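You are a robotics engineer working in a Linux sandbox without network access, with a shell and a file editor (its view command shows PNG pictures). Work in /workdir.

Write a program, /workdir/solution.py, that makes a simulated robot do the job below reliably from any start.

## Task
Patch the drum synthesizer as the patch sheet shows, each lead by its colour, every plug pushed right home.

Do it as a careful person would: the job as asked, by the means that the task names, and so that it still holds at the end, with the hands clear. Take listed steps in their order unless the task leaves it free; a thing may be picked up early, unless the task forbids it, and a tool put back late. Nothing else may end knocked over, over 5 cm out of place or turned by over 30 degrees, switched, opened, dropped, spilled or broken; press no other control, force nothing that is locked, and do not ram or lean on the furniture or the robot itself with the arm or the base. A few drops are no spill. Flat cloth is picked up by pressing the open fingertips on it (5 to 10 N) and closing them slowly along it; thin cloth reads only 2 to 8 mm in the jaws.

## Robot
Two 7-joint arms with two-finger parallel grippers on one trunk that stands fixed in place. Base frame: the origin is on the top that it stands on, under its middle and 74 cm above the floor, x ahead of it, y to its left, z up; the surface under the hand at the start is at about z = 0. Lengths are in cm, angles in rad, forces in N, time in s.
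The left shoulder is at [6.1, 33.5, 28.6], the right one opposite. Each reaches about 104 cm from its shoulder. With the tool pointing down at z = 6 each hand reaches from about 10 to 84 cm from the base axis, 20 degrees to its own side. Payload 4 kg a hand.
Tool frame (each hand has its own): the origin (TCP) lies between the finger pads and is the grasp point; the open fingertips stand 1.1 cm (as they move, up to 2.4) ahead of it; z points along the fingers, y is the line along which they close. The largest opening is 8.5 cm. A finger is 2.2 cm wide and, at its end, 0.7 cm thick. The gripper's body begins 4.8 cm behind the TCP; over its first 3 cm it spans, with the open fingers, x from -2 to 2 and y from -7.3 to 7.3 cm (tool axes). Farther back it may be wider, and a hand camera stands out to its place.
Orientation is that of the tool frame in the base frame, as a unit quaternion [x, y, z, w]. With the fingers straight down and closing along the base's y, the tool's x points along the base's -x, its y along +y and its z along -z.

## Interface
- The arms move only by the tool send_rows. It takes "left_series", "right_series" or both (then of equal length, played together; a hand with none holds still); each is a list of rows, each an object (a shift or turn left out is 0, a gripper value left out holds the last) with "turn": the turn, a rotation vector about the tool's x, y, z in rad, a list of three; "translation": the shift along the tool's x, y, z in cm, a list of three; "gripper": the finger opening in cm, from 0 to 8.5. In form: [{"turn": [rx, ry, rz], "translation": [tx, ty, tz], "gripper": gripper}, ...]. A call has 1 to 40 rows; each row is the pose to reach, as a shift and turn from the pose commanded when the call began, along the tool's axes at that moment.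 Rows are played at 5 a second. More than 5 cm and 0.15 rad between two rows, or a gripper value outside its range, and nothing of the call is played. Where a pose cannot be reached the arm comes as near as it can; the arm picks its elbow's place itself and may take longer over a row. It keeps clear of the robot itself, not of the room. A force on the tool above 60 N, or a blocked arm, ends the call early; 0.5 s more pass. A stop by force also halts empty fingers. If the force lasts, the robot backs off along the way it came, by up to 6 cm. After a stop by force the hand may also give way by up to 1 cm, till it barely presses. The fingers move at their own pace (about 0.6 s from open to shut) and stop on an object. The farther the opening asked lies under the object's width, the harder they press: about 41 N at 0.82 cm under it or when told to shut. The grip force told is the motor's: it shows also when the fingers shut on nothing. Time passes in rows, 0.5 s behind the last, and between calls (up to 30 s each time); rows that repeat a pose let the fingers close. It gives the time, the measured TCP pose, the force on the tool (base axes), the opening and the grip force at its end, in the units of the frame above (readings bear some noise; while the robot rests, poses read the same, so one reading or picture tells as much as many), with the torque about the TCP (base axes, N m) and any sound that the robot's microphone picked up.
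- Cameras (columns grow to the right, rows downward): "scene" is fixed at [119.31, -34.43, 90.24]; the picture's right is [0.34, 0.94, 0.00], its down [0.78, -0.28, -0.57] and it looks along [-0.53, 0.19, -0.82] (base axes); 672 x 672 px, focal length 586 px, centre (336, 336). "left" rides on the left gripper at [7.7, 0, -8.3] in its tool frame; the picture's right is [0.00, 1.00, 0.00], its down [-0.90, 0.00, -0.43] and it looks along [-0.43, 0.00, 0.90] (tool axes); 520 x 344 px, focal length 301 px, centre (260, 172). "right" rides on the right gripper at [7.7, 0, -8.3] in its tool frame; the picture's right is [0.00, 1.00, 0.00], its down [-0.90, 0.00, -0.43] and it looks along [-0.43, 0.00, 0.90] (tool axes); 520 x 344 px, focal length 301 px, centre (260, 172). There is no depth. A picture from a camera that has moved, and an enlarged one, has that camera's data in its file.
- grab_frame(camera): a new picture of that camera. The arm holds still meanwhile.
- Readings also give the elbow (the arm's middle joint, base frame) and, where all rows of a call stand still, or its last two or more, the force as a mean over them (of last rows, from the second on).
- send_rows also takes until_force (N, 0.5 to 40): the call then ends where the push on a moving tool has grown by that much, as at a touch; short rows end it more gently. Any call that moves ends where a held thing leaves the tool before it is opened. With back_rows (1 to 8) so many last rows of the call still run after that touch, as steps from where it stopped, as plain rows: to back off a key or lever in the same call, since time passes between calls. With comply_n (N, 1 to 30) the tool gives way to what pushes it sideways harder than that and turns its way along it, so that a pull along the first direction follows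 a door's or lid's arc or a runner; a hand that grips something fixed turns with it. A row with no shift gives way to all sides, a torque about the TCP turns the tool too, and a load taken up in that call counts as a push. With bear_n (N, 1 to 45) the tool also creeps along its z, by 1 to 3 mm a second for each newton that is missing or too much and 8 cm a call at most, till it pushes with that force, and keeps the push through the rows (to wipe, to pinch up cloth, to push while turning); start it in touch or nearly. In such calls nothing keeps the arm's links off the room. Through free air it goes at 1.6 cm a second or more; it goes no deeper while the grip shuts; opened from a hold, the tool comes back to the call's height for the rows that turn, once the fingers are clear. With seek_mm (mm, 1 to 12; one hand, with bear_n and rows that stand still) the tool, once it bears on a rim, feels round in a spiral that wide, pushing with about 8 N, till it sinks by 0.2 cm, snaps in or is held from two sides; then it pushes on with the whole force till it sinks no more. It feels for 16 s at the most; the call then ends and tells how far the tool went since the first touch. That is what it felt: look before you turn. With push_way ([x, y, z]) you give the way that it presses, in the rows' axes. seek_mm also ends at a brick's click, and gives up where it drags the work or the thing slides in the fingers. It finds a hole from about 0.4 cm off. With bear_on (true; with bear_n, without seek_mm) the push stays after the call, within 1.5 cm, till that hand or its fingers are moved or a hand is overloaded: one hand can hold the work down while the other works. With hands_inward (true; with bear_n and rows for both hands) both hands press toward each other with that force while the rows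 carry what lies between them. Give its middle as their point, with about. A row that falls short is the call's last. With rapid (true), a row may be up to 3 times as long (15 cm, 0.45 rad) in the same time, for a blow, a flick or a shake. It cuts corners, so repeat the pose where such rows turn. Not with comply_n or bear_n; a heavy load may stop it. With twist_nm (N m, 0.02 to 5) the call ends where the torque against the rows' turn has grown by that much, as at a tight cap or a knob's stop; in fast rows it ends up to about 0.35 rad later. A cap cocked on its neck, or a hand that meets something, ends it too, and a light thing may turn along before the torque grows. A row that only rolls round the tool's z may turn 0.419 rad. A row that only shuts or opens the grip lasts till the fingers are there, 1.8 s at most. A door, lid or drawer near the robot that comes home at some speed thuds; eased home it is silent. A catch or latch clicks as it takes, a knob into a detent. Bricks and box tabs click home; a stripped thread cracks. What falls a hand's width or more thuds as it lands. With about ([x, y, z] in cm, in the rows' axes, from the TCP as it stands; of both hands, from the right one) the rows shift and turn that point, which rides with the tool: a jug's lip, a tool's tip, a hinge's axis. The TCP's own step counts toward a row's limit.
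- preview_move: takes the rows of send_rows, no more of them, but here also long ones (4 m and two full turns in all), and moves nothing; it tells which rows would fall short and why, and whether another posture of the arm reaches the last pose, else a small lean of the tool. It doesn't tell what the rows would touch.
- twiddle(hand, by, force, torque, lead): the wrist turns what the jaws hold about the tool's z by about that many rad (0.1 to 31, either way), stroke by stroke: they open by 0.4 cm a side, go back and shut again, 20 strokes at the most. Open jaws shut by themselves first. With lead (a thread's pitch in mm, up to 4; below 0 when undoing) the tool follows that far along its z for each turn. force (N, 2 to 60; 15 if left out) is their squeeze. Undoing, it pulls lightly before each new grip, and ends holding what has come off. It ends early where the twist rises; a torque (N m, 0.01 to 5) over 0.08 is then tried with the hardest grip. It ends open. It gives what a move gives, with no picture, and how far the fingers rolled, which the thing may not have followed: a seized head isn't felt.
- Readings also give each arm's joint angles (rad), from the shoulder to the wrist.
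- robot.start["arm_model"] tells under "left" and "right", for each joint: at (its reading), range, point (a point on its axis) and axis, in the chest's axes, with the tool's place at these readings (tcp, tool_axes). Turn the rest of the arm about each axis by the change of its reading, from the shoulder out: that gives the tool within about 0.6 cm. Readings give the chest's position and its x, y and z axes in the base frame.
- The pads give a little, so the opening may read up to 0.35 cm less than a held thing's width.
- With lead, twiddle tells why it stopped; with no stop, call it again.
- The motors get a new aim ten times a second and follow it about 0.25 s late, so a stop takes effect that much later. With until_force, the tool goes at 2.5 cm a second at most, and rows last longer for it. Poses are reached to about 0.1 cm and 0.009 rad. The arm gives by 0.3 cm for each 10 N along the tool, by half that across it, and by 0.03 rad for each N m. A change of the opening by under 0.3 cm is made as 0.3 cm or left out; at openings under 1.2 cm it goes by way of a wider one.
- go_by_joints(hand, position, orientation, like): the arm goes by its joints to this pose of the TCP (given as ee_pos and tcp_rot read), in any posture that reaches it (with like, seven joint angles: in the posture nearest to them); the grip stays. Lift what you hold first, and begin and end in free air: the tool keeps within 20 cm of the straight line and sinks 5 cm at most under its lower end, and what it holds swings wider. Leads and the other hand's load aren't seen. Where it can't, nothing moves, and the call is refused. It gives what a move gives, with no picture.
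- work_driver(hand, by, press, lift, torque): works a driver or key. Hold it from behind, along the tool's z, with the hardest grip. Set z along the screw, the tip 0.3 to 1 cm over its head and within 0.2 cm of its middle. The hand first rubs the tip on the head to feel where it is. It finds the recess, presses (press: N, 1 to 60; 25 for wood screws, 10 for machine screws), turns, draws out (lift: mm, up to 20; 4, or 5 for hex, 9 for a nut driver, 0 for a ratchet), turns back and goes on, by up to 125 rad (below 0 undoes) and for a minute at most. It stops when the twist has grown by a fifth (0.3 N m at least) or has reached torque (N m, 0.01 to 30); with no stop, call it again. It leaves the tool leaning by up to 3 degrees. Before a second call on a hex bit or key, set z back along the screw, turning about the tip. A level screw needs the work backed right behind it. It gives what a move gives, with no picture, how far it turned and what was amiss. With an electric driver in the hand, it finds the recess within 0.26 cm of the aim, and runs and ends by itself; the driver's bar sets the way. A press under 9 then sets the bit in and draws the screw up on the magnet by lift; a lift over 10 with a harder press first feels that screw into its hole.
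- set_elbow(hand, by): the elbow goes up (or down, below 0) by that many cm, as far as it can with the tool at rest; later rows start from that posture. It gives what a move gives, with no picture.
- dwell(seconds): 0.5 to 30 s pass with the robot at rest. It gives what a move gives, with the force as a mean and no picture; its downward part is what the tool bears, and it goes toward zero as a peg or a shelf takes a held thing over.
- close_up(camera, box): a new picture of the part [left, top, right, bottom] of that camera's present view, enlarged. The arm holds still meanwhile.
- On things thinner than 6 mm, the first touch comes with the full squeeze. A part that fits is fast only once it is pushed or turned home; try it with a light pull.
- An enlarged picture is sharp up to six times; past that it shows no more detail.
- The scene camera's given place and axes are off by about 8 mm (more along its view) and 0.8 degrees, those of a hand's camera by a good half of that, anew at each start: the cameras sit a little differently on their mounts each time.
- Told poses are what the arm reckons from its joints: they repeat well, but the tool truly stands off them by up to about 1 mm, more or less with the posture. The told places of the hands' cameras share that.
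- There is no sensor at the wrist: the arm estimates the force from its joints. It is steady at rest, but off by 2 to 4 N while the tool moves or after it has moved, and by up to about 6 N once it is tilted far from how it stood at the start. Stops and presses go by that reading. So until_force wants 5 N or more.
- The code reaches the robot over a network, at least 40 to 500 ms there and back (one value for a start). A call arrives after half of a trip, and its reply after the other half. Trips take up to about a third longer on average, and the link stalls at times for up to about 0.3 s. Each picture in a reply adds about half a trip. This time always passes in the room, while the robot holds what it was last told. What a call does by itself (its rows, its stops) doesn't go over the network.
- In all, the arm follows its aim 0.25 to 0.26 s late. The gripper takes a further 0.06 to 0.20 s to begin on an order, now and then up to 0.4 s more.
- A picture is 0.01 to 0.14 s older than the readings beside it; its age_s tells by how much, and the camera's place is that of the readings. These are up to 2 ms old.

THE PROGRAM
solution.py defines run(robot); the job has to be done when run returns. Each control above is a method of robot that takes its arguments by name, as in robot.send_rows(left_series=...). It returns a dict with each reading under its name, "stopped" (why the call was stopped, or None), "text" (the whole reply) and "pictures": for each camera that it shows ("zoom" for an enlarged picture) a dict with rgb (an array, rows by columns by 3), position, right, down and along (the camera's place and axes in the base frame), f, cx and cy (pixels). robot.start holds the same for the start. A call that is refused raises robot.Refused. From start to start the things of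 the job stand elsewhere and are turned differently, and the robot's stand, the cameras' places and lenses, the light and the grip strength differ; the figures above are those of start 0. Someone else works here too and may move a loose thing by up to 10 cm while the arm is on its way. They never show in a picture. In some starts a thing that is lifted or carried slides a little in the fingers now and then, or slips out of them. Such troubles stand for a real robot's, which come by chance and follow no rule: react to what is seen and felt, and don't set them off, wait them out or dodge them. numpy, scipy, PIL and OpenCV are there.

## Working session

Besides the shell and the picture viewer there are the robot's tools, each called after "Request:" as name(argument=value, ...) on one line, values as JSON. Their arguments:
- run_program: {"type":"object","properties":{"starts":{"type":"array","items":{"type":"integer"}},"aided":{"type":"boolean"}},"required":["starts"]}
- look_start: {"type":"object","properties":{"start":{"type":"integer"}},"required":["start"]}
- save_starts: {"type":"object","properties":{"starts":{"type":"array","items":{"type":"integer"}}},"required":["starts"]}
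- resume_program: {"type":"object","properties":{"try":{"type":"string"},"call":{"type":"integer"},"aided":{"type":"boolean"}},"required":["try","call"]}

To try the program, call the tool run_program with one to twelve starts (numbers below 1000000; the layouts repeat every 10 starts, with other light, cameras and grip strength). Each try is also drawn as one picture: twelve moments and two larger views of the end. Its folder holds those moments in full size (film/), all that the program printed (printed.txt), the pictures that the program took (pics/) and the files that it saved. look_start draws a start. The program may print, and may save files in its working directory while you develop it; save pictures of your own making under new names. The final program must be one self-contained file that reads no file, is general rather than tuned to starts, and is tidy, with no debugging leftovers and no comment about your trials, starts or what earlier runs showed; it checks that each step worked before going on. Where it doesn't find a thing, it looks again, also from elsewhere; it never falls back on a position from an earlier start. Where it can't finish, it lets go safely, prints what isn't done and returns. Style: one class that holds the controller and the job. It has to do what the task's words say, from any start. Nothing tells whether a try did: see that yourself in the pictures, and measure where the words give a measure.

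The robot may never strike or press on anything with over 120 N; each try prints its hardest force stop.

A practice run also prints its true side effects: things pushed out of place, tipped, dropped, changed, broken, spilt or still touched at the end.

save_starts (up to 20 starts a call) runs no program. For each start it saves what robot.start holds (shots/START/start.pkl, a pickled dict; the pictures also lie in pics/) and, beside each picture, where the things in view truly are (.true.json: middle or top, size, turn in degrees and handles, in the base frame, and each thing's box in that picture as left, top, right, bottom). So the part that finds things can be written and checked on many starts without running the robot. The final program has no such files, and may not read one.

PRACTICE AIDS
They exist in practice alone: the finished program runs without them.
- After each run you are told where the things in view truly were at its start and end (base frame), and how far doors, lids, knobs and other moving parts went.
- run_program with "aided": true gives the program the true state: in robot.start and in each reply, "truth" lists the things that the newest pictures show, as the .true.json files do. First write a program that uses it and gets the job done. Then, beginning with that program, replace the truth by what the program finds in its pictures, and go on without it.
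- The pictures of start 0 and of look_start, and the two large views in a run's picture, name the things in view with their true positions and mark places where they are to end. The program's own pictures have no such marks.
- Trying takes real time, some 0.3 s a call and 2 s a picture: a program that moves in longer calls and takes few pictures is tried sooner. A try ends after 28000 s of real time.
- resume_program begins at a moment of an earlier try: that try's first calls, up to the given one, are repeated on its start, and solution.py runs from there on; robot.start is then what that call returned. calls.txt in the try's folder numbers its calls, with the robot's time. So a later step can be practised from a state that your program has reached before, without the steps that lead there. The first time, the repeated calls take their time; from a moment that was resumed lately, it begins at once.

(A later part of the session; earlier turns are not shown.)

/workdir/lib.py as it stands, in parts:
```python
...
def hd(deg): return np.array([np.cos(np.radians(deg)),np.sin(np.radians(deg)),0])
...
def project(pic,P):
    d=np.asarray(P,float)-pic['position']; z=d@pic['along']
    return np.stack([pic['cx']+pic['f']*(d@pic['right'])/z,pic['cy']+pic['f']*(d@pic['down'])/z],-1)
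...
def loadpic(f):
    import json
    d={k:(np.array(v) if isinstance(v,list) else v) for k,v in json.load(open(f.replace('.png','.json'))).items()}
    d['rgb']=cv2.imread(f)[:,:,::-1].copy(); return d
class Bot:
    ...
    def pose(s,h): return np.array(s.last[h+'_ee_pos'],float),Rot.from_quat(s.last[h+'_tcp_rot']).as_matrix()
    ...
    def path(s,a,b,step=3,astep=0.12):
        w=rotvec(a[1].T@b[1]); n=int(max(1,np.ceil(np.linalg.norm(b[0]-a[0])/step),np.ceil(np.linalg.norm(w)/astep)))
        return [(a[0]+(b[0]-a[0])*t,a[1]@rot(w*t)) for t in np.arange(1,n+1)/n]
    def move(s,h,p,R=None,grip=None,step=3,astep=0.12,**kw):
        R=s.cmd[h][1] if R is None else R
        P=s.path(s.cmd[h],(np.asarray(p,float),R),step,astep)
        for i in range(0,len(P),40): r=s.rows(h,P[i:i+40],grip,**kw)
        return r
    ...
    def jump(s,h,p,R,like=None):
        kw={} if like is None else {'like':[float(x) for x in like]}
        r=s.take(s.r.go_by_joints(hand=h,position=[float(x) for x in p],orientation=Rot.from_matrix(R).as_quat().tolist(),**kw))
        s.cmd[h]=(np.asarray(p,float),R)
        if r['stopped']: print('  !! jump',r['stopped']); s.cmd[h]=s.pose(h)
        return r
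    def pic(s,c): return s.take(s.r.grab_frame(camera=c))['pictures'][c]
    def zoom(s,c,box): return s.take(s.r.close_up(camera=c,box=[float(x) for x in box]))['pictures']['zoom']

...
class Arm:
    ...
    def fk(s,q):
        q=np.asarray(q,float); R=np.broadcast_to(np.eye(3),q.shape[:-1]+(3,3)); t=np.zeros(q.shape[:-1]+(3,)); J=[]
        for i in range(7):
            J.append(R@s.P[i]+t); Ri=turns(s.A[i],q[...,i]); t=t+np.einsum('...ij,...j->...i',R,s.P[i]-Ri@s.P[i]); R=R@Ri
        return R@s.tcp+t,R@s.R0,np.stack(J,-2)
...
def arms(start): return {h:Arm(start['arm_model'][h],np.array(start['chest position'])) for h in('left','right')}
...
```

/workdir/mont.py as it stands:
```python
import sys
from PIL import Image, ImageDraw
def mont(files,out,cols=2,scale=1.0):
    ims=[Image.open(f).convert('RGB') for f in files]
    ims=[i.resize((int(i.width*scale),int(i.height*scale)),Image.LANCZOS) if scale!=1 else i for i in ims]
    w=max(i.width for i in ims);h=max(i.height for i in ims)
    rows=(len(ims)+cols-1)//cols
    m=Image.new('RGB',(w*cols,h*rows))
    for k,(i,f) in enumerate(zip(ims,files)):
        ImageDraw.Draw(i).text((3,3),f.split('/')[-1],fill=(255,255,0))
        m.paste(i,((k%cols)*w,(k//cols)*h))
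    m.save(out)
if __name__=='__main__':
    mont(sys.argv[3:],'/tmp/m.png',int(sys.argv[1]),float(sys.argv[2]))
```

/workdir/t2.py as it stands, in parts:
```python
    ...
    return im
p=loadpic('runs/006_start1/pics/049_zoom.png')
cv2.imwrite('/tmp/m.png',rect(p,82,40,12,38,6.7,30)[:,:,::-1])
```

```bash
cd /workdir; head -42 runs/013_start1/printed.txt | cut -c1-200 | sed 's/array//g; s/  */ /g'; python3 mont.py 3 1 $(ls runs/013_start1/pics/0*.png | sed -n 4,9p)
```

```text
jump 4.0 s, dq 1.15
wall : the force on the to 14.9 [56.0, 35.62, 7.41] F [-0.3, 1.6, 1.2] 0.0 [ 2.24 -15.9 5.62] 90 [40.1, 37.9, 1.8] 180.0 90
top : the force on the to 23.0 [56.0, 33.03, 9.12] F [1.2, 1.5, 0.2] 0.0 [ 4.85 -15.91 7.32] 90 [40.1, 37.9, 1.8] 180.0 90
== [35.9, 37.9, 1.8] 180.0 90
jump 3.8 s, dq 0.88
shut 34.9 [35.89, 36.15, 3.81] F [-1.2, 1.7, 0.1] 1.32 [ 0.51 -0.09 2.62] 60 [35.8, 37.9, 1.8] 180.0 90
up 36.5 [35.84, 36.11, 10.86] F [-0.4, -0.5, -1.0] 1.32 [ 0.53 -0.14 2.68] 60 [35.7, 37.9, 8.8] 180.0 90
ze 1.5 43.1 [54.09, 35.44, 9.23] F [-2.4, -0.2, 15.4] 1.32 [ 0.52 -0.1 2.69] 59 [54.0, 36.5, 6.7] -180.0 71
ze 0.7 45.3 [53.99, 36.28, 7.27] F [-0.6, 6.9, 6.4] 1.32 [ 0.24 -0.1 2.78] 31 [53.9, 37.1, 4.6] 180.0 43
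ze -0.3 46.9 [54.01, 36.12, 6.92] F [0.1, 10.8, 9.6] 1.32 [ 0.18 -0.02 2.82] 24 [54.0, 36.9, 4.2] -180.0 36
ze -0.7 48.2 [54.02, 36.11, 6.92] F [-2.3, 9.3, 17.2] 1.32 [ 0.18 -0.03 2.83] 23 [54.0, 36.9, 4.2] -180.0 36
 !! left None off [ 0.03 -0.69 -0.01] time_s: 49.4; left_ee_pos: [54.05, 36.12, 6.91]; left_tcp_rot: [0.704, 0.702, 0.076, -0.075]; left_wrist_force: [-4.2, -1.0, 17.2]; left_ft_torque: [-0.13, 0.26,
 !! left None off [-0.15 0.21 -0.99] time_s: 51.0; left_ee_pos: [53.9, 36.33, 14.92]; left_tcp_rot: [0.704, 0.703, 0.074, -0.074]; left_wrist_force: [-1.0, 0.0, 1.3]; left_ft_torque: [-0.05, -0.19, 
off 51.0 [53.9, 36.33, 14.92] F [-1.0, 0.0, 1.3] 1.32 [ 0.19 -0.1 2.82] 24 [53.8, 37.1, 12.2] -180.0 36
hover [0.35, 0, 0] 55.0 [67.56, 24.4, 13.65] F [0.1, -0.3, 0.6] 1.32 [ 0.16 -0.07 2.83] 24 [67.5, 23.4, 11.0] -180.0 0
in the force on the too 57.2 [67.44, 24.39, 13.09] F [1.4, 0.3, 0.5] 1.32 [ 0.14 -0.04 2.77] 24 [67.4, 23.4, 10.5] -180.0 0
seek it sank and bears ag 62.8 [67.21, 24.48, 11.14] F [-1.0, 0.4, -0.5] 1.32 [ 0.17 -0.09 2.72] 26 [67.1, 23.5, 8.6] -179.0 1
home : the force on the to 65.8 [67.22, 24.45, 10.09] F [0.8, -0.2, 0.1] 1.32 snap [ 0.13 -0.1 2.79] 26 [67.1, 23.4, 7.5] -179.0 1
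out 67.5 [67.25, 24.41, 14.05] F [-0.1, -0.9, 0.3] 1.32 pop [ 0.15 -0.03 2.74] 25 [67.2, 23.4, 11.5] -179.0 0
hover [0, 0.35, 0] 70.0 [67.15, 24.78, 13.53] F [-0.2, 0.3, 0.9] 1.32 [ 0.12 -0.06 2.84] 25 [67.1, 23.7, 10.9] -179.0 0
in the force on the too 72.0 [67.08, 24.65, 12.94] F [-0.6, -1.0, 1.2] 1.32 [ 0.12 -0.08 2.75] 26 [67.0, 23.6, 10.4] -179.0 1
seek it sank and bears ag 76.2 [67.21, 24.54, 11.19] F [0.3, -3.0, 1.4] 1.32 [ 0.18 -0.09 2.79] 27 [67.1, 23.5, 8.6] -179.0 1
home : the force on the to 79.2 [67.2, 24.5, 10.07] F [0.0, -1.1, 1.6] 1.32 snap [ 0.12 -0.09 2.79] 27 [67.1, 23.4, 7.5] -179.0 1
out 81.0 [67.2, 24.5, 14.0] F [0.3, -0.8, -1.7] 1.32 pop [ 0.18 -0.08 2.69] 26 [67.1, 23.5, 11.5] -179.0 0
hover [0, -0.5, 0] 83.4 [67.14, 23.97, 13.54] F [0.3, -1.8, 1.4] 1.32 [ 0.14 -0.04 2.75] 27 [67.1, 22.9, 11.0] -179.0 1
in the force on the too 85.5 [67.14, 23.96, 13.06] F [-0.4, -1.6, 1.4] 1.32 [ 0.15 -0.04 2.77] 26 [67.1, 22.9, 10.5] -179.0 0
seek it sank and bears ag 94.4 [67.14, 24.56, 11.13] F [0.1, 1.1, 0.7] 1.32 [ 0.16 -0.05 2.74] 27 [67.1, 23.5, 8.6] -179.0 1
home : the force on the to 97.5 [67.16, 24.52, 9.99] F [0.6, -2.5, 0.9] 1.32 snap [ 0.19 -0.06 2.68] 27 [67.1, 23.5, 7.5] -179.0 1
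left 100.8 [67.1, 24.55, 19.97] F [-0.1, -0.6, -2.6] 2.4 [ 4.48 -0.03 11.69] 27 [67.1, 23.4, 7.5] -179.0 1
== [41.9, 38.1, 1.8] 5.0 90
jump 11.1 s, dq 3.18
shut 118.3 [41.71, 39.72, 3.63] F [0.3, 0.9, -0.2] 1.4 [1.72 0.06 1.83] 89 [41.8, 38.0, 1.8] 7.0 89
up 119.8 [41.76, 39.72, 10.61] F [-1.0, -1.2, 0.2] 1.4 [1.72 0.11 1.81] 89 [41.8, 38.0, 8.8] 7.0 89
ze 1.5 130.2 [54.04, 35.55, 8.51] F [1.5, 0.6, 2.7] 1.36 [ 1.8 -0.05 1.92] 79 [54.0, 37.7, 7.0] 178.0 91
ze 0.7 131.8 [54.0, 35.72, 7.71] F [1.7, -0.8, 2.8] 1.32 [ 1.79 -0.01 2.12] 96 [54.0, 37.9, 6.0] 178.0 108
ze 0.0 133.4 [53.97, 35.93, 6.95] F [0.7, 2.0, 0.4] 1.32 [ 1.76 -0.07 2.16] 103 [53.9, 38.1, 5.2] 179.0 115
ze -0.4 134.8 [54.04, 35.92, 6.62] F [1.0, 0.8, 0.1] 1.32 [ 1.76 -0.05 2.23] 103 [54.0, 38.1, 4.8] 178.0 115
off 137.7 [53.98, 36.69, 15.65] F [-0.5, -0.4, 0.9] 1.32 [ 1.7 -0.09 2.15] 103 [53.9, 38.8, 13.9] 179.0 115
 !! left stopped in row 25 (left hand): the force on the tool passed its limit at 79 N (the readings are from after the stop); the commanded pose is now the measured one off [-1.73 2.787 4.595] ti
 !! left stopped in row 3 (left hand): the force on the tool passed its limit at 76 N (the readings are from after the stop); the commanded pose is now the measured one off [-1.65 2.767 7.045] tim
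hover [0.35, 0, 0] the force on the too 146.3 [58.14, 32.7, 8.69] F [-3.3, -0.8, 2.2] 1.32 [1.65 0.07 2.18] -73 [58.9, 31.0, 10.7] 15.0 28
Traceback (most recent call last):
```

View /tmp/m.png

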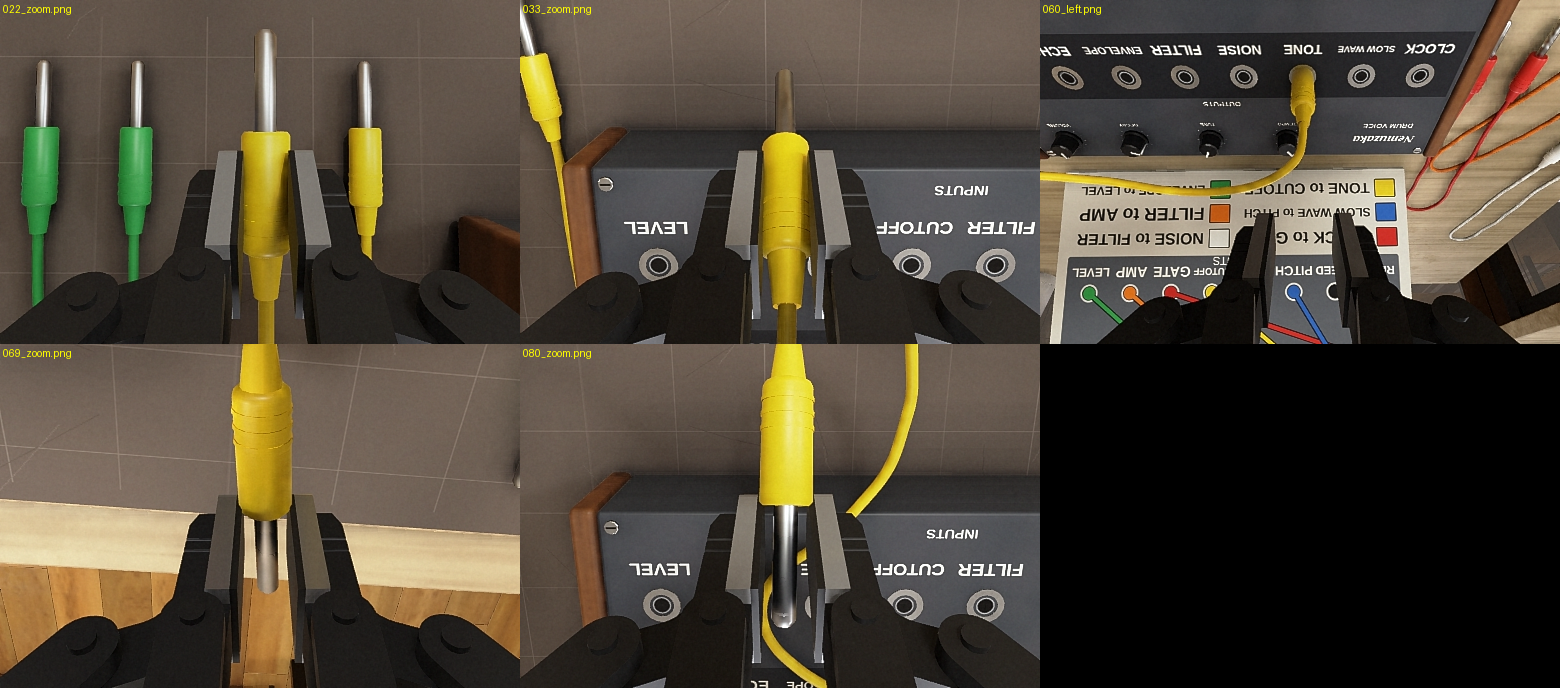

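```bash
cd /workdir
cat > t3.py <<'E'
from lib import *
import json
for s in range(20):
    st=pickle.load(open(f'shots/{s}/start.pkl','rb'))
    for c in ('scene',):
        p=st['pictures'][c]; T=json.load(open(f'shots/{s}/pics/000_{c}.true.json'))['things']; out={}
        for t in T:
            if 'plug' in t['name']:
                a=hd(t['yaw']-90); uv=project(p,np.array(t['centre'])-0.9*a)
                if not(3<uv[0]<669 and 3<uv[1]<669): continue
                out[t['name'][:3]]=uv
        print(s,np.round(p['position']),round(p['f']),end=' ')
        # nearest saturated pixel stats
        hsv=cv2.cvtColor(p['rgb'],cv2.COLOR_RGB2HSV_FULL).astype(float)
        for t in T:
            if 'plug' in t['name'] and t['name'][:3] in out:
                l,tp,r,b=t['box']; H=hsv[tp:b+1,l:r+1].reshape(-1,3); n=t['name'][:3]; del out[n]
                k=np.argsort(-(H[:,1]*H[:,2] if n!='whi' else H[:,2]-H[:,1]))[10:45]; m=np.median(H[k],0)
                print('%s %3d %3d %3d |'%(n,(m[0]*360/256+60)%360-60,m[1],m[2]),end=' ')
        print()
E
python3 t3.py
```

```text
0 [119. -34.  90.] 586 red   2 198 207 | blu 220 162 173 | yel  50 193 231 | whi 160   4 242 | ora  23 221 199 | 
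1 [ 52.  78. 143.] 923 red   2 201 202 | blu 217 170 163 | Traceback (most recent call last):
  File "/workdir/t3.py", line 17, in <module>
    l,tp,r,b=t['box']; H=hsv[tp:b+1,l:r+1].reshape(-1,3); n=t['name'][:3]; del out[n]
             ~^^^^^^^
KeyError: 'box'
```

```bash
cd /workdir; python3 - <<'E'
from lib import *
for s in range(10):
    st=pickle.load(open(f'shots/{s}/start.pkl','rb'))
    print(s,st['left_ee_pos'],np.round(st['left_joint angles'],1),st['right_ee_pos'],np.round(st['right_joint angles'],1),np.round(st['right_elbow']),np.round(st['pictures']['scene']['position']),round(st['pictures']['scene']['f']))
A=arms(st); a=A['left']; print(a.lo,a.hi,a.sign,a.L,a.S)
print(a.fk([0,0.05,0,1.35,0,1.85,1.57]))
E
cat > solution.py <<'E'
import sys,time; sys.path.insert(0,'/workdir')
from lib import *
def run(robot):
    b=Bot(robot); A=arms(robot.start); T=time.time()
    for h in ('right','left'):
        b.move(h,b.pose(h)[0]+10*Z,step=4)
        q=np.array([0,0.05,0,1.35,0,1.85,1.57*np.sign(b.q(h)[6])]); p,R,_=A[h].fk(q)
        b.jump(h,p,R,q); print(h,b.q(h),b.last['time_s'])
    b.pic('scene')
    for box in ([0,150,336,486],[168,150,504,486],[336,150,672,486]): b.zoom('scene',box)
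    print(time.time()-T)
E
```

```text
0 [53.64, 8.63, 27.61] [ 0.2  0.6 -0.5  1.2  0.3  1.4  2.5] [47.29, -26.89, 28.48] [-0.6  0.6 -1.3  1.6  0.6  1.4  2.5] [ 24. -47.  64.] [119. -34.  90.] 586
1 [44.83, 49.04, 34.38] [ 0.4  0.4  1.2  1.5 -0.4  1.5 -2.4] [37.55, -2.23, 28.03] [ 0.7  0.3 -0.1  1.5  0.   1.3  2.3] [ 17. -24.  68.] [ 52.  78. 143.] 923
2 [45.44, 6.71, 36.58] [ 0.3  0.4 -0.5  1.2  0.2  1.6  2.4] [43.86, -32.09, 31.29] [-0.9  0.6 -1.6  1.6  0.6  1.5  2.4] [ 20. -53.  63.] [ 91.  -1. 109.] 518
3 [54.33, 2.03, 30.91] [ 0.5  0.7 -0.3  0.9  0.2  1.6  2.5] [41.33, -45.64, 27.86] [ 0.4  0.3  1.   1.8 -0.2  1.2 -2.5] [ 17. -29.  69.] [ 92.   3. 148.] 834
4 [45.95, -0.56, 38.17] [ 0.6  0.5 -0.3  0.9  0.1  1.7  2.4] [45.97, -44.38, 29.25] [ 0.5  0.4  1.1  1.6 -0.4  1.4 -2.5] [ 21. -26.  67.] [ 94. -10. 114.] 538
5 [45.26, 7.95, 29.48] [ 0.3  0.4 -0.4  1.4  0.1  1.4  2.5] [44.42, -31.36, 29.54] [-0.9  0.7 -1.6  1.6  0.7  1.5  2.4] [ 22. -54.  62.] [137. -17.  80.] 555
6 [45.61, 5.64, 38.19] [ 0.4  0.4 -0.4  1.1  0.2  1.6  2.4] [46.03, -28.97, 30.48] [-0.7  0.6 -1.4  1.6  0.6  1.5  2.5] [ 22. -49.  64.] [143.  -8. 125.] 765
7 [54.05, 5.3, 29.17] [ 0.3  0.6 -0.4  1.   0.2  1.5  2.5] [45.83, -42.9, 33.62] [ 0.6  0.4  1.2  1.5 -0.3  1.5 -2.5] [ 20. -26.  68.] [ 86.  19. 145.] 923
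8 [36.25, 10.03, 35.07] [ 0.3  0.2 -0.4  1.5  0.1  1.4  2.4] [49.17, -38.4, 32.61] [ 0.7  0.5  1.3  1.5 -0.5  1.5 -2.5] [ 23. -21.  65.] [ 76.  10. 111.] 609
9 [41.08, 40.93, 29.02] [ 0.9  0.4  1.6  1.8 -0.5  1.4 -2.4] [37.43, 3.98, 25.17] [ 0.8  0.5 -0.   1.4  0.   1.2  2.3] [ 19. -19.  66.] [ 66.  53. 110.] 514
[-3.054 -2.199 -3.054  0.035 -3.054 -2.042 -3.054] [3.054 2.199 3.054 2.531 3.054 2.042 3.054] [-1.  1.  1.  1.  1.  1.  1.] (np.float64(42.07921370017456), np.float64(31.43619744665662), np.float64(30.950036272579382)) [ 5.99 33.   28.59]
(array([35.723, 32.876, 45.187]), array([[ 0.001, -0.994, -0.108],
       [-1.   , -0.001, -0.   ],
       [-0.   ,  0.108, -0.994]]), array([[ 5.99 , 33.   , 15.76 ],
       [ 5.987, 33.539, 28.59 ],
       [ 7.041, 34.181, 49.603],
       [ 8.087, 33.545, 70.617],
       [28.632, 32.907, 74.158],
       [39.066, 32.885, 75.956],
       [37.255, 32.874, 59.314]]))
```

Request:
run_program(starts=[0,1,2,3,4,5,6,7,8,9], aided=true)

```text
start 0: the program ran to its end; ended at 15 s after 8 calls; force stops 0; side effects: none; picture: runs/014_start0/film.png
truly, at the start (base frame, cm): red jack lead middle [68.1, -39.9, 0.3]; red jack plug middle [80.9, -32.0, 0.7], turned 134.0 degrees; red jack plug middle [78.0, -28.9, 0.7], turned 134.0 degrees; blue jack lead middle [25.0, 13.7, 1.4]; blue jack plug middle [37.0, 22.7, 1.8], turned 135.0 degrees; blue jack plug middle [34.0, 25.7, 1.8], turned 135.0 degrees; yellow jack lead middle [39.1, -0.5, 1.4]; yellow jack plug middle [51.1, 8.5, 1.8], turned 135.0 degrees; yellow jack plug middle [48.2, 11.5, 1.8], turned 135.0 degrees; white jack lead middle [75.3, -40.8, 0.8]; white jack plug middle [89.7, -37.2, 0.7], turned 112.0 degrees; white jack plug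 middle [88.1, -33.3, 0.7], turned 112.0 degrees; orange jack lead middle [61.2, -58.5, 0.3]; orange jack plug middle [71.3, -47.4, 0.7], turned 146.0 degrees; orange jack plug middle [67.9, -45.1, 0.7], turned 146.0 degrees; green jack lead middle [32.1, 6.6, 1.4]
truly, at the end (base frame, cm): red jack lead middle [68.1, -39.9, 0.3]; red jack plug middle [80.9, -32.0, 0.7], turned 134.0 degrees; red jack plug middle [78.0, -28.9, 0.7], turned 134.0 degrees; blue jack lead middle [25.0, 13.7, 1.4]; blue jack plug middle [37.0, 22.7, 1.8], turned 135.0 degrees; blue jack plug middle [34.0, 25.7, 1.8], turned 135.0 degrees; yellow jack lead middle [39.1, -0.5, 1.4]; yellow jack plug middle [51.1, 8.5, 1.8], turned 135.0 degrees; yellow jack plug middle [48.2, 11.5, 1.8], turned 135.0 degrees; white jack lead middle [75.3, -40.8, 0.8]; white jack plug middle [89.7, -37.2, 0.7], turned 112.0 degrees; white jack plug middle [88.1, -33.3, 0.7], turned 112.0 degrees; orange jack lead middle [61.2, -58.5, 0.3]; orange jack plug middle [71.3, -47.4, 0.7], turned 146.0 degrees; orange jack plug middle [67.9, -45.1, 0.7], turned 146.0 degrees; green jack lead middle [32.1, 6.6, 1.4]
right [-0.061  0.052 -0.07   1.347  0.005  1.85   1.567] 5.9
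left [-0.052  0.051 -0.051  1.351 -0.002  1.848  1.576] 11.5
14.64293360710144

start 1: the program ran to its end; ended at 13 s after 8 calls; force stops 0; side effects: none; picture: runs/014_start1/film.png
truly, at the start (base frame, cm): red jack lead middle [84.6, 5.4, 0.4]; red jack plug middle [86.9, 20.2, 0.7], turned 179.0 degrees; red jack plug middle [82.7, 20.2, 0.7], turned 179.0 degrees; blue jack lead middle [17.9, 23.2, 1.4]; blue jack plug middle [20.1, 38.0, 1.8], turned 180.0 degrees; blue jack plug middle [15.9, 38.0, 1.8], turned 180.0 degrees; yellow jack lead middle [37.9, 23.0, 1.4]; yellow jack plug middle [40.1, 37.9, 1.8], turned 180.0 degrees; yellow jack plug middle [35.9, 37.9, 1.8], turned 180.0 degrees; white jack lead middle [96.4, -5.0, 0.3]; white jack plug middle [100.9, 9.3, 0.7], turned 171.0 degrees; white jack plug middle [96.8, 10.0, 0.7], turned 171.0 degrees; orange jack lead middle [89.7, 13.9, 0.3]; orange jack plug middle [98.7, 24.9, 0.7], turned 153.0 degrees; orange jack plug middle [96.0, 28.3, 0.7], turned 149.0 degrees; green jack lead middle [27.9, 23.1, 1.4]
truly, at the end (base frame, cm): red jack lead middle [84.6, 5.4, 0.4]; red jack plug middle [86.9, 20.2, 0.7], turned 179.0 degrees; red jack plug middle [82.7, 20.2, 0.7], turned 179.0 degrees; blue jack lead middle [17.9, 23.2, 1.4]; blue jack plug middle [20.1, 38.0, 1.8], turned 180.0 degrees; blue jack plug middle [15.9, 38.0, 1.8], turned 180.0 degrees; yellow jack lead middle [37.9, 23.0, 1.4]; yellow jack plug middle [40.1, 37.9, 1.8], turned 180.0 degrees; yellow jack plug middle [35.9, 37.9, 1.8], turned 180.0 degrees; white jack lead middle [96.4, -5.0, 0.3]; white jack plug middle [100.9, 9.3, 0.7], turned 171.0 degrees; white jack plug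 middle [96.8, 10.0, 0.7], turned 171.0 degrees; orange jack lead middle [89.7, 13.9, 0.3]; orange jack plug middle [98.7, 24.9, 0.7], turned 153.0 degrees; orange jack plug middle [96.0, 28.3, 0.7], turned 149.0 degrees; green jack lead middle [27.9, 23.1, 1.4]
right [ 0.15   0.047  0.159  1.354 -0.003  1.85   1.58 ] 4.9
left [ 0.105  0.049  0.112  1.351 -0.005  1.852 -1.564] 10.5
13.731541156768799

start 2: the program ran to its end; ended at 13 s after 8 calls; force stops 0; side effects: none; picture: runs/014_start2/film.png
truly, at the start (base frame, cm): red jack lead middle [60.2, -52.7, 0.3]; red jack plug middle [72.2, -43.6, 0.7], turned 135.0 degrees; red jack plug middle [69.2, -40.7, 0.7], turned 135.0 degrees; blue jack lead middle [26.4, 9.5, 1.4]; blue jack plug middle [38.7, 18.1, 1.8], turned 133.0 degrees; blue jack plug middle [35.8, 21.2, 1.8], turned 133.0 degrees; yellow jack lead middle [40.1, -5.2, 1.4]; yellow jack plug middle [52.4, 3.5, 1.8], turned 133.0 degrees; yellow jack plug middle [49.5, 6.6, 1.8], turned 133.0 degrees; white jack lead middle [78.6, -49.4, 0.3]; white jack plug middle [83.0, -35.0, 0.7], turned 171.0 degrees; white jack plug middle [78.8, -34.4, 0.7], turned 171.0 degrees; orange jack lead middle [60.9, -61.6, 0.3]; orange jack plug middle [73.9, -54.1, 0.7], turned 128.0 degrees; orange jack plug middle [71.3, -50.7, 0.7], turned 128.0 degrees; green jack lead middle [33.3, 2.2, 1.4]
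truly, at the end (base frame, cm): red jack lead middle [60.2, -52.7, 0.3]; red jack plug middle [72.2, -43.6, 0.7], turned 135.0 degrees; red jack plug middle [69.2, -40.7, 0.7], turned 135.0 degrees; blue jack lead middle [26.4, 9.5, 1.4]; blue jack plug middle [38.7, 18.1, 1.8], turned 133.0 degrees; blue jack plug middle [35.8, 21.2, 1.8], turned 133.0 degrees; yellow jack lead middle [40.1, -5.2, 1.4]; yellow jack plug middle [52.4, 3.5, 1.8], turned 133.0 degrees; yellow jack plug middle [49.5, 6.6, 1.8], turned 133.0 degrees; white jack lead middle [78.6, -49.4, 0.3]; white jack plug middle [83.0, -35.0, 0.7], turned 171.0 degrees; white jack plug middle [78.8, -34.4, 0.7], turned 171.0 degrees; orange jack lead middle [60.9, -61.6, 0.3]; orange jack plug middle [73.9, -54.1, 0.7], turned 128.0 degrees; orange jack plug middle [71.3, -50.7, 0.7], turned 128.0 degrees; green jack lead middle [33.3, 2.2, 1.4]
right [-0.136  0.054 -0.152  1.346  0.01   1.85   1.555] 6.3
left [-0.051  0.049 -0.056  1.351  0.003  1.848  1.564] 11.2
12.699292659759521

start 3: the program ran to its end; ended at 12 s after 8 calls; force stops 0; side effects: none; picture: runs/014_start3/film.png
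truly, at the start (base frame, cm): red jack lead middle [71.5, -46.5, 0.3]; red jack plug middle [84.8, -42.1, 0.7], turned 101.0 degrees; red jack plug middle [84.0, -37.9, 0.7], turned 101.0 degrees; blue jack lead middle [28.7, 4.0, 1.4]; blue jack plug middle [40.9, 12.9, 1.8], turned 134.0 degrees; blue jack plug middle [37.9, 15.9, 1.8], turned 134.0 degrees; yellow jack lead middle [42.7, -10.3, 1.4]; yellow jack plug middle [54.8, -1.4, 1.8], turned 134.0 degrees; yellow jack plug middle [51.9, 1.6, 1.8], turned 134.0 degrees; white jack lead middle [65.5, -73.0, 0.3]; white jack plug middle [78.1, -64.8, 0.7], turned 131.0 degrees; white jack plug middle [75.3, -61.6, 0.7], turned 131.0 degrees; orange jack lead middle [68.9, -62.7, 0.3]; orange jack plug middle [80.5, -52.8, 0.7], turned 145.0 degrees; orange jack plug middle [77.1, -50.4, 0.7], turned 145.0 degrees; green jack lead middle [35.7, -3.1, 1.4]
truly, at the end (base frame, cm): red jack lead middle [71.5, -46.5, 0.3]; red jack plug middle [84.8, -42.1, 0.7], turned 101.0 degrees; red jack plug middle [84.0, -37.9, 0.7], turned 101.0 degrees; blue jack lead middle [28.7, 4.0, 1.4]; blue jack plug middle [40.9, 12.9, 1.8], turned 134.0 degrees; blue jack plug middle [37.9, 15.9, 1.8], turned 134.0 degrees; yellow jack lead middle [42.7, -10.3, 1.4]; yellow jack plug middle [54.8, -1.4, 1.8], turned 134.0 degrees; yellow jack plug middle [51.9, 1.6, 1.8], turned 134.0 degrees; white jack lead middle [65.5, -73.0, 0.3]; white jack plug middle [78.1, -64.8, 0.7], turned 131.0 degrees; white jack plug middle [75.3, -61.6, 0.7], turned 131.0 degrees; orange jack lead middle [68.9, -62.7, 0.3]; orange jack plug middle [80.5, -52.8, 0.7], turned 145.0 degrees; orange jack plug middle [77.1, -50.4, 0.7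], turned 145.0 degrees; green jack lead middle [35.7, -3.1, 1.4]
right [ 0.138  0.044  0.143  1.356 -0.003  1.847 -1.569] 5.1
left [ 0.03   0.045  0.037  1.354 -0.005  1.847  1.573] 10.1
12.38099455833435

start 4: the program ran to its end; ended at 10 s after 8 calls; force stops 0; side effects: none; picture: runs/014_start4/film.png
truly, at the start (base frame, cm): red jack lead middle [70.8, -63.3, 0.3]; red jack plug middle [82.8, -54.3, 0.7], turned 135.0 degrees; red jack plug middle [79.8, -51.3, 0.7], turned 135.0 degrees; blue jack lead middle [37.3, -1.3, 1.4]; blue jack plug middle [49.4, 7.5, 1.8], turned 134.0 degrees; blue jack plug middle [46.5, 10.5, 1.8], turned 134.0 degrees; yellow jack lead middle [51.2, -15.7, 1.4]; yellow jack plug middle [63.4, -6.9, 1.8], turned 134.0 degrees; yellow jack plug middle [60.4, -3.9, 1.8], turned 134.0 degrees; white jack lead middle [87.8, -61.5, 0.3]; white jack plug middle [94.0, -47.6, 0.7], turned 164.0 degrees; white jack plug middle [89.8, -46.8, 0.7], turned 164.0 degrees; orange jack lead middle [84.5, -74.2, 0.4]; orange jack plug middle [91.8, -61.1, 0.7], turned 159.0 degrees; orange jack plug middle [87.9, -59.5, 0.7], turned 160.0 degrees; green jack lead middle [44.3, -8.5, 1.4]
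truly, at the end (base frame, cm): red jack lead middle [70.8, -63.3, 0.3]; red jack plug middle [82.8, -54.3, 0.7], turned 135.0 degrees; red jack plug middle [79.8, -51.3, 0.7], turned 135.0 degrees; blue jack lead middle [37.3, -1.3, 1.4]; blue jack plug middle [49.4, 7.5, 1.8], turned 134.0 degrees; blue jack plug middle [46.5, 10.5, 1.8], turned 134.0 degrees; yellow jack lead middle [51.2, -15.7, 1.4]; yellow jack plug middle [63.4, -6.9, 1.8], turned 134.0 degrees; yellow jack plug middle [60.4, -3.9, 1.8], turned 134.0 degrees; white jack lead middle [87.8, -61.5, 0.3]; white jack plug middle [94.0, -47.6, 0.7], turned 164.0 degrees; white jack plug middle [89.8, -46.8, 0.7], turned 164.0 degrees; orange jack lead middle [84.5, -74.2, 0.4]; orange jack plug middle [91.8, -61.1, 0.7], turned 159.0 degrees; orange jack plug middle [87.9, -59.5, 0.7], turned 160.0 degrees; green jack lead middle [44.3, -8.5, 1.4]
right [ 0.089  0.045  0.096  1.353 -0.003  1.848 -1.564] 4.7
  !! left None off [-0.1   0.09 -1.34] time_s: 6.2; left_ee_pos: [45.85, -0.47, 46.82]; left_tcp_rot: [0.0, 1.0, -0.003, 0.002]; left_wrist_force: [-0.3, 2.0, -0.4]; left_ft_torque: [-0.24, -0.06, -0.12]; left_gripper_width: 8.51; left_gripper_force: 0.1; left_joint angles: [0.681, 0.611, -0.052, 0.475, 0.031, 2.051, 2.433]; left_elbow: [25.1, 1
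left [ 0.056  0.049  0.061  1.353 -0.003  1.848  1.573] 9.5
11.21247935295105

start 5: the program ran to its end; ended at 14 s after 8 calls; force stops 0; side effects: none; picture: runs/014_start5/film.png
truly, at the start (base frame, cm): red jack lead middle [54.7, -50.9, 0.3]; red jack plug middle [66.8, -42.0, 0.7], turned 134.0 degrees; red jack plug middle [63.9, -39.0, 0.7], turned 134.0 degrees; blue jack lead middle [25.0, 13.7, 1.4]; blue jack plug middle [37.0, 22.7, 1.8], turned 135.0 degrees; blue jack plug middle [34.0, 25.7, 1.8], turned 135.0 degrees; yellow jack lead middle [39.1, -0.5, 1.4]; yellow jack plug middle [51.1, 8.5, 1.8], turned 135.0 degrees; yellow jack plug middle [48.2, 11.5, 1.8], turned 135.0 degrees; white jack lead middle [68.7, -60.7, 0.4]; white jack plug middle [79.6, -50.4, 0.7], turned 141.0 degrees; white jack plug middle [76.3, -47.7, 0.7], turned 141.0 degrees; orange jack lead middle [76.9, -46.0, 0.3]; orange jack plug middle [87.2, -35.1, 0.7], turned 145.0 degrees; orange jack plug middle [83.8, -32.7, 0.7], turned 145.0 degrees; green jack lead middle [32.1, 6.6, 1.4]
truly, at the end (base frame, cm): red jack lead middle [54.7, -50.9, 0.3]; red jack plug middle [66.8, -42.0, 0.7], turned 134.0 degrees; red jack plug middle [63.9, -39.0, 0.7], turned 134.0 degrees; blue jack lead middle [25.0, 13.7, 1.4]; blue jack plug middle [37.0, 22.7, 1.8], turned 135.0 degrees; blue jack plug middle [34.0, 25.7, 1.8], turned 135.0 degrees; yellow jack lead middle [39.1, -0.5, 1.4]; yellow jack plug middle [51.1, 8.5, 1.8], turned 135.0 degrees; yellow jack plug middle [48.2, 11.5, 1.8], turned 135.0 degrees; white jack lead middle [68.7, -60.7, 0.4]; white jack plug middle [79.6, -50.4, 0.7], turned 141.0 degrees; white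 jack plug middle [76.3, -47.7, 0.7], turned 141.0 degrees; orange jack lead middle [76.9, -46.0, 0.3]; orange jack plug middle [87.2, -35.1, 0.7], turned 145.0 degrees; orange jack plug middle [83.8, -32.7, 0.7], turned 145.0 degrees; green jack lead middle [32.1, 6.6, 1.4]
right [-0.112  0.052 -0.122  1.349  0.007  1.847  1.56 ] 6.5
left [-0.005  0.047  0.     1.353 -0.003  1.847  1.576] 11.7
14.722777843475342

start 6: the program ran to its end; ended at 12 s after 8 calls; force stops 0; side effects: none; picture: runs/014_start6/film.png
truly, at the start (base frame, cm): red jack lead middle [63.5, -42.3, 0.3]; red jack plug middle [75.5, -33.4, 0.7], turned 134.0 degrees; red jack plug middle [72.6, -30.4, 0.7], turned 134.0 degrees; blue jack lead middle [25.0, 13.7, 1.4]; blue jack plug middle [37.0, 22.7, 1.8], turned 135.0 degrees; blue jack plug middle [34.0, 25.7, 1.8], turned 135.0 degrees; yellow jack lead middle [39.1, -0.5, 1.4]; yellow jack plug middle [51.1, 8.5, 1.8], turned 135.0 degrees; yellow jack plug middle [48.2, 11.5, 1.8], turned 135.0 degrees; white jack lead middle [71.4, -57.6, 0.4]; white jack plug middle [82.7, -47.7, 0.8], turned 139.0 degrees; white jack plug middle [79.1, -44.7, 0.7], turned 142.0 degrees; orange jack lead middle [81.2, -49.3, 0.3]; orange jack plug middle [87.6, -35.7, 0.7], turned 163.0 degrees; orange jack plug middle [83.6, -34.4, 0.7], turned 163.0 degrees; green jack lead middle [32.1, 6.6, 1.4]
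truly, at the end (base frame, cm): red jack lead middle [63.5, -42.3, 0.3]; red jack plug middle [75.5, -33.4, 0.7], turned 134.0 degrees; red jack plug middle [72.6, -30.4, 0.7], turned 134.0 degrees; blue jack lead middle [25.0, 13.7, 1.4]; blue jack plug middle [37.0, 22.7, 1.8], turned 135.0 degrees; blue jack plug middle [34.0, 25.7, 1.8], turned 135.0 degrees; yellow jack lead middle [39.1, -0.5, 1.4]; yellow jack plug middle [51.1, 8.5, 1.8], turned 135.0 degrees; yellow jack plug middle [48.2, 11.5, 1.8], turned 135.0 degrees; white jack lead middle [71.4, -57.6, 0.4]; white jack plug middle [82.7, -47.7, 0.8], turned 139.0 degrees; white jack plug middle [79.1, -44.7, 0.7], turned 142.0 degrees; orange jack lead middle [81.2, -49.3, 0.3]; orange jack plug middle [87.6, -35.7, 0.7], turned 163.0 degrees; orange jack plug middle [83.6, -34.4, 0.7], turned 163.0 degrees; green jack lead middle [32.1, 6.6, 1.4]
right [-0.115  0.051 -0.126  1.347  0.007  1.848  1.559] 5.7
left [-0.01   0.047 -0.007  1.353 -0.002  1.847  1.569] 10.5
12.224390506744385

start 7: the program ran to its end; ended at 11 s after 8 calls; force stops 0; side effects: none; picture: runs/014_start7/film.png
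truly, at the start (base frame, cm): red jack lead middle [60.2, -52.6, 0.3]; red jack plug middle [72.2, -43.6, 0.7], turned 135.0 degrees; red jack plug middle [69.2, -40.7, 0.7], turned 135.0 degrees; blue jack lead middle [25.9, 7.8, 1.4]; blue jack plug middle [38.0, 16.7, 1.8], turned 135.0 degrees; blue jack plug middle [35.0, 19.7, 1.8], turned 135.0 degrees; yellow jack lead middle [40.0, -6.5, 1.4]; yellow jack plug middle [52.1, 2.5, 1.8], turned 135.0 degrees; yellow jack plug middle [49.1, 5.5, 1.8], turned 135.0 degrees; white jack lead middle [79.6, -53.6, 0.3]; white jack plug middle [89.4, -42.3, 0.7], turned 149.0 degrees; white jack plug middle [85.9, -39.9, 0.7], turned 145.0 degrees; orange jack lead middle [75.3, -63.2, 0.4]; orange jack plug middle [81.0, -49.2, 0.7], turned 159.0 degrees; orange jack plug middle [77.2, -48.5, 0.7], turned 164.0 degrees; green jack lead middle [33.0, 0.7, 1.4]
truly, at the end (base frame, cm): red jack lead middle [60.2, -52.6, 0.3]; red jack plug middle [72.2, -43.6, 0.7], turned 135.0 degrees; red jack plug middle [69.2, -40.7, 0.7], turned 135.0 degrees; blue jack lead middle [25.9, 7.8, 1.4]; blue jack plug middle [38.0, 16.7, 1.8], turned 135.0 degrees; blue jack plug middle [35.0, 19.7, 1.8], turned 135.0 degrees; yellow jack lead middle [40.0, -6.5, 1.4]; yellow jack plug middle [52.1, 2.5, 1.8], turned 135.0 degrees; yellow jack plug middle [49.1, 5.5, 1.8], turned 135.0 degrees; white jack lead middle [79.6, -53.6, 0.3]; white jack plug middle [89.4, -42.3, 0.7], turned 149.0 degrees; white jack plug middle [85.9, -39.9, 0.7], turned 145.0 degrees; orange jack lead middle [75.3, -63.2, 0.4]; orange jack plug middle [81.0, -49.2, 0.7], turned 159.0 degrees; orange jack plug middle [77.2, -48.5, 0.7], turned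 164.0 degrees; green jack lead middle [33.0, 0.7, 1.4]
right [ 0.08   0.047  0.084  1.351  0.     1.85  -1.566] 5.0
left [-0.005  0.049 -0.007  1.351  0.002  1.85   1.569] 9.9
11.309552907943726

start 8: the program ran to its end; ended at 10 s after 8 calls; force stops 0; side effects: none; picture: runs/014_start8/film.png
truly, at the start (base frame, cm): red jack lead middle [60.2, -45.6, 0.3]; red jack plug middle [72.2, -36.6, 0.7], turned 135.0 degrees; red jack plug middle [69.2, -33.6, 0.7], turned 135.0 degrees; blue jack lead middle [25.0, 13.7, 1.4]; blue jack plug middle [37.0, 22.7, 1.8], turned 135.0 degrees; blue jack plug middle [34.0, 25.7, 1.8], turned 135.0 degrees; yellow jack lead middle [39.1, -0.5, 1.4]; yellow jack plug middle [51.1, 8.5, 1.8], turned 135.0 degrees; yellow jack plug middle [48.2, 11.5, 1.8], turned 135.0 degrees; white jack lead middle [79.6, -49.3, 0.3]; white jack plug middle [89.3, -37.9, 0.7], turned 147.0 degrees; white jack plug middle [85.8, -35.6, 0.7], turned 147.0 degrees; orange jack lead middle [58.5, -58.7, 0.3]; orange jack plug middle [70.1, -49.2, 0.7], turned 137.0 degrees; orange jack plug middle [67.0, -46.3, 0.7], turned 137.0 degrees; green jack lead middle [32.1, 6.6, 1.4]
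truly, at the end (base frame, cm): red jack lead middle [60.2, -45.6, 0.3]; red jack plug middle [72.2, -36.6, 0.7], turned 135.0 degrees; red jack plug middle [69.2, -33.6, 0.7], turned 135.0 degrees; blue jack lead middle [25.0, 13.7, 1.4]; blue jack plug middle [37.0, 22.7, 1.8], turned 135.0 degrees; blue jack plug middle [34.0, 25.7, 1.8], turned 135.0 degrees; yellow jack lead middle [39.1, -0.5, 1.4]; yellow jack plug middle [51.1, 8.5, 1.8], turned 135.0 degrees; yellow jack plug middle [48.2, 11.5, 1.8], turned 135.0 degrees; white jack lead middle [79.6, -49.3, 0.3]; white jack plug middle [89.3, -37.9, 0.7], turned 147.0 degrees; white jack plug middle [85.8, -35.6, 0.7], turned 147.0 degrees; orange jack lead middle [58.5, -58.7, 0.3]; orange jack plug middle [70.1, -49.2, 0.7], turned 137.0 degrees; orange jack plug middle [67.0, -46.3, 0.7], turned 137.0 degrees; green jack lead middle [32.1, 6.6, 1.4]
right [ 0.059  0.047  0.066  1.353 -0.005  1.848 -1.567] 5.2
left [-0.01   0.049 -0.009  1.351 -0.002  1.848  1.569] 9.6
10.06622838973999

start 9: the program ran to its end; ended at 14 s after 8 calls; force stops 0; side effects: none; picture: runs/014_start9/film.png
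truly, at the start (base frame, cm): red jack lead middle [89.1, 15.0, 0.3]; red jack plug middle [89.0, 29.8, 0.7], turned -172.0 degrees; red jack plug middle [84.8, 29.5, 0.7], turned -171.0 degrees; blue jack lead middle [17.7, 23.5, 1.4]; blue jack plug middle [19.8, 38.3, 1.8], turned -180.0 degrees; yellow jack lead middle [37.8, 23.5, 1.4]; yellow jack plug middle [39.8, 38.4, 1.8], turned -180.0 degrees; yellow jack plug middle [35.6, 38.4, 1.8], turned -180.0 degrees; white jack lead middle [100.3, 18.7, 0.3]; white jack plug middle [101.2, 33.7, 0.7], turned -175.0 degrees; white jack plug middle [97.0, 33.4, 0.7], turned -175.0 degrees; orange jack lead middle [87.3, 3.2, 0.4]; orange jack plug middle [88.9, 18.1, 0.7], turned -178.0 degrees; orange jack plug middle [84.6, 18.0, 0.7], turned -178.0 degrees; green jack lead middle [27.8, 23.5, 1.4]; green jack plug middle [25.6, 38.4, 1.8], turned -180.0 degrees
truly, at the end (base frame, cm): red jack lead middle [89.1, 15.0, 0.3]; red jack plug middle [89.0, 29.8, 0.7], turned -172.0 degrees; red jack plug middle [84.8, 29.5, 0.7], turned -171.0 degrees; blue jack lead middle [17.7, 23.5, 1.4]; blue jack plug middle [19.8, 38.3, 1.8], turned -180.0 degrees; blue jack plug middle [15.6, 38.3, 1.8], turned -180.0 degrees; yellow jack lead middle [37.8, 23.5, 1.4]; yellow jack plug middle [39.8, 38.4, 1.8], turned -180.0 degrees; yellow jack plug middle [35.6, 38.4, 1.8], turned -180.0 degrees; white jack lead middle [100.3, 18.7, 0.3]; white jack plug middle [101.2, 33.7, 0.7], turned -175.0 degrees; white jack plug middle [97.0, 33.4, 0.7], turned -175.0 degrees; orange jack lead middle [87.3, 3.2, 0.4]; orange jack plug middle [88.9, 18.1, 0.7], turned -178.0 degrees; orange jack plug middle [84.6, 18.0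, 0.7], turned -178.0 degrees; green jack lead middle [27.8, 23.5, 1.4]
right [ 0.068  0.049  0.072  1.349 -0.002  1.854  1.573] 4.6
left [ 0.145  0.049  0.157  1.353 -0.007  1.854 -1.56 ] 11.3
14.01419472694397
```

```bash
cd /workdir
ls runs/014_start0/pics; cat runs/014_start0/pics/00[5-9]_scene.json | head -c 600; python3 mont.py 4 0.62 runs/014_start{0,1,2,3,4,5,6,9}/pics/00[1-9]_scene.png
```

```text
000_left.json
000_left.png
000_right.json
000_right.png
000_scene.json
000_scene.png
007_scene.json
007_scene.png
008_zoom.json
008_zoom.png
009_zoom.json
009_zoom.png
010_zoom.json
010_zoom.png
{"position": [119.31, -34.43, 90.24], "right": [0.3403, 0.9403, 0.0], "down": [0.7751, -0.2805, -0.5662], "along": [-0.5324, 0.1927, -0.8243], "f": 586.3, "cx": 336.0, "cy": 336.0, "age_s": 0.054}
```

View /tmp/m.png

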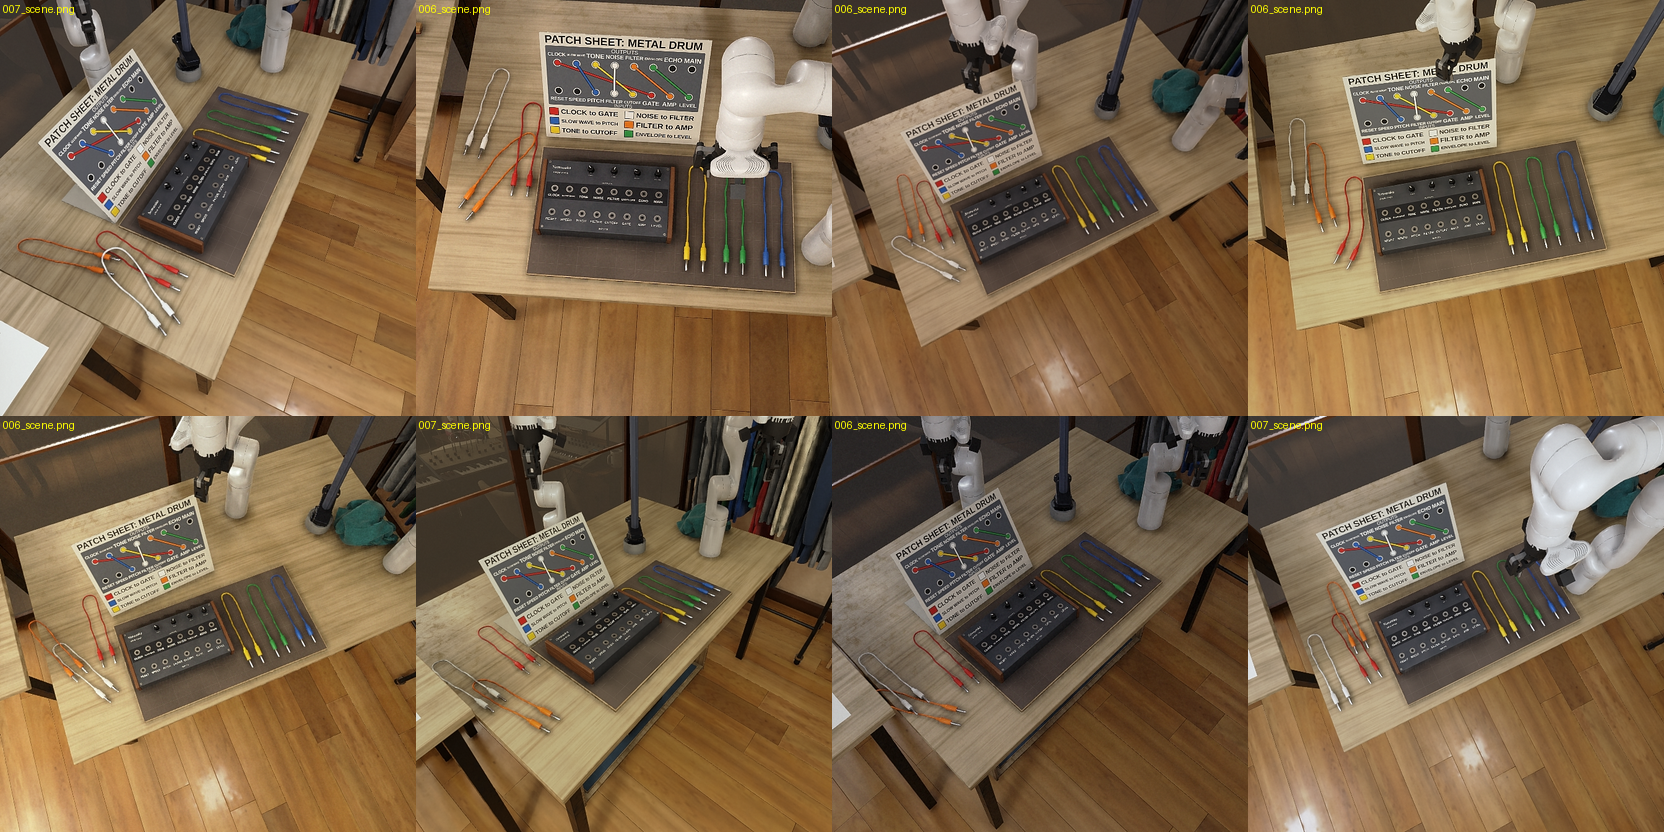

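```bash
cd /workdir; cat > t4.py <<'E'
from lib import *
import glob
def plane(p,o,ex,ey,x0,x1,y0,y1,s,step=2):
    X,Y=np.meshgrid(np.arange(x0,x1,1/s),np.arange(y0,y1,1/s))
    uv=project(p,o+X[...,None]*ex+Y[...,None]*ey).astype(np.float32)-0.5
    im=cv2.remap(p['rgb'],uv[...,0],uv[...,1],cv2.INTER_CUBIC)
    for x in range(int(x0),int(x1)+1,step): cv2.putText(im,str(x),(int((x-x0)*s)-6,20),0,0.35,(0,255,255)); cv2.line(im,(int((x-x0)*s),0),(int((x-x0)*s),8),(0,255,255))
    for y in range(int(y0),int(y1)+1,step): cv2.putText(im,str(y),(10,int((y-y0)*s)+4),0,0.35,(0,255,255)); cv2.line(im,(0,int((y-y0)*s)),(8,int((y-y0)*s)),(0,255,255))
    return im
if __name__=='__main__':
    p=loadpic('runs/006_start1/pics/049_zoom.png')
    a=plane(p,np.array([61.35,26.65,6.7]),hd(180),hd(90),-20,20,-14,10,20)
    p=loadpic(sorted(glob.glob('runs/014_start1/pics/*scene.png'))[-1])
    l=np.radians(32); b=plane(p,np.array([58,8.,0]),hd(180),np.array([0,np.sin(l),-np.cos(l)]),-24,24,-34,2,16.667)
    cv2.imwrite('/tmp/m.png',np.vstack([a,b[:,:800]])[:,:,::-1])
E
python3 t4.py
```

```text
(no output)
```

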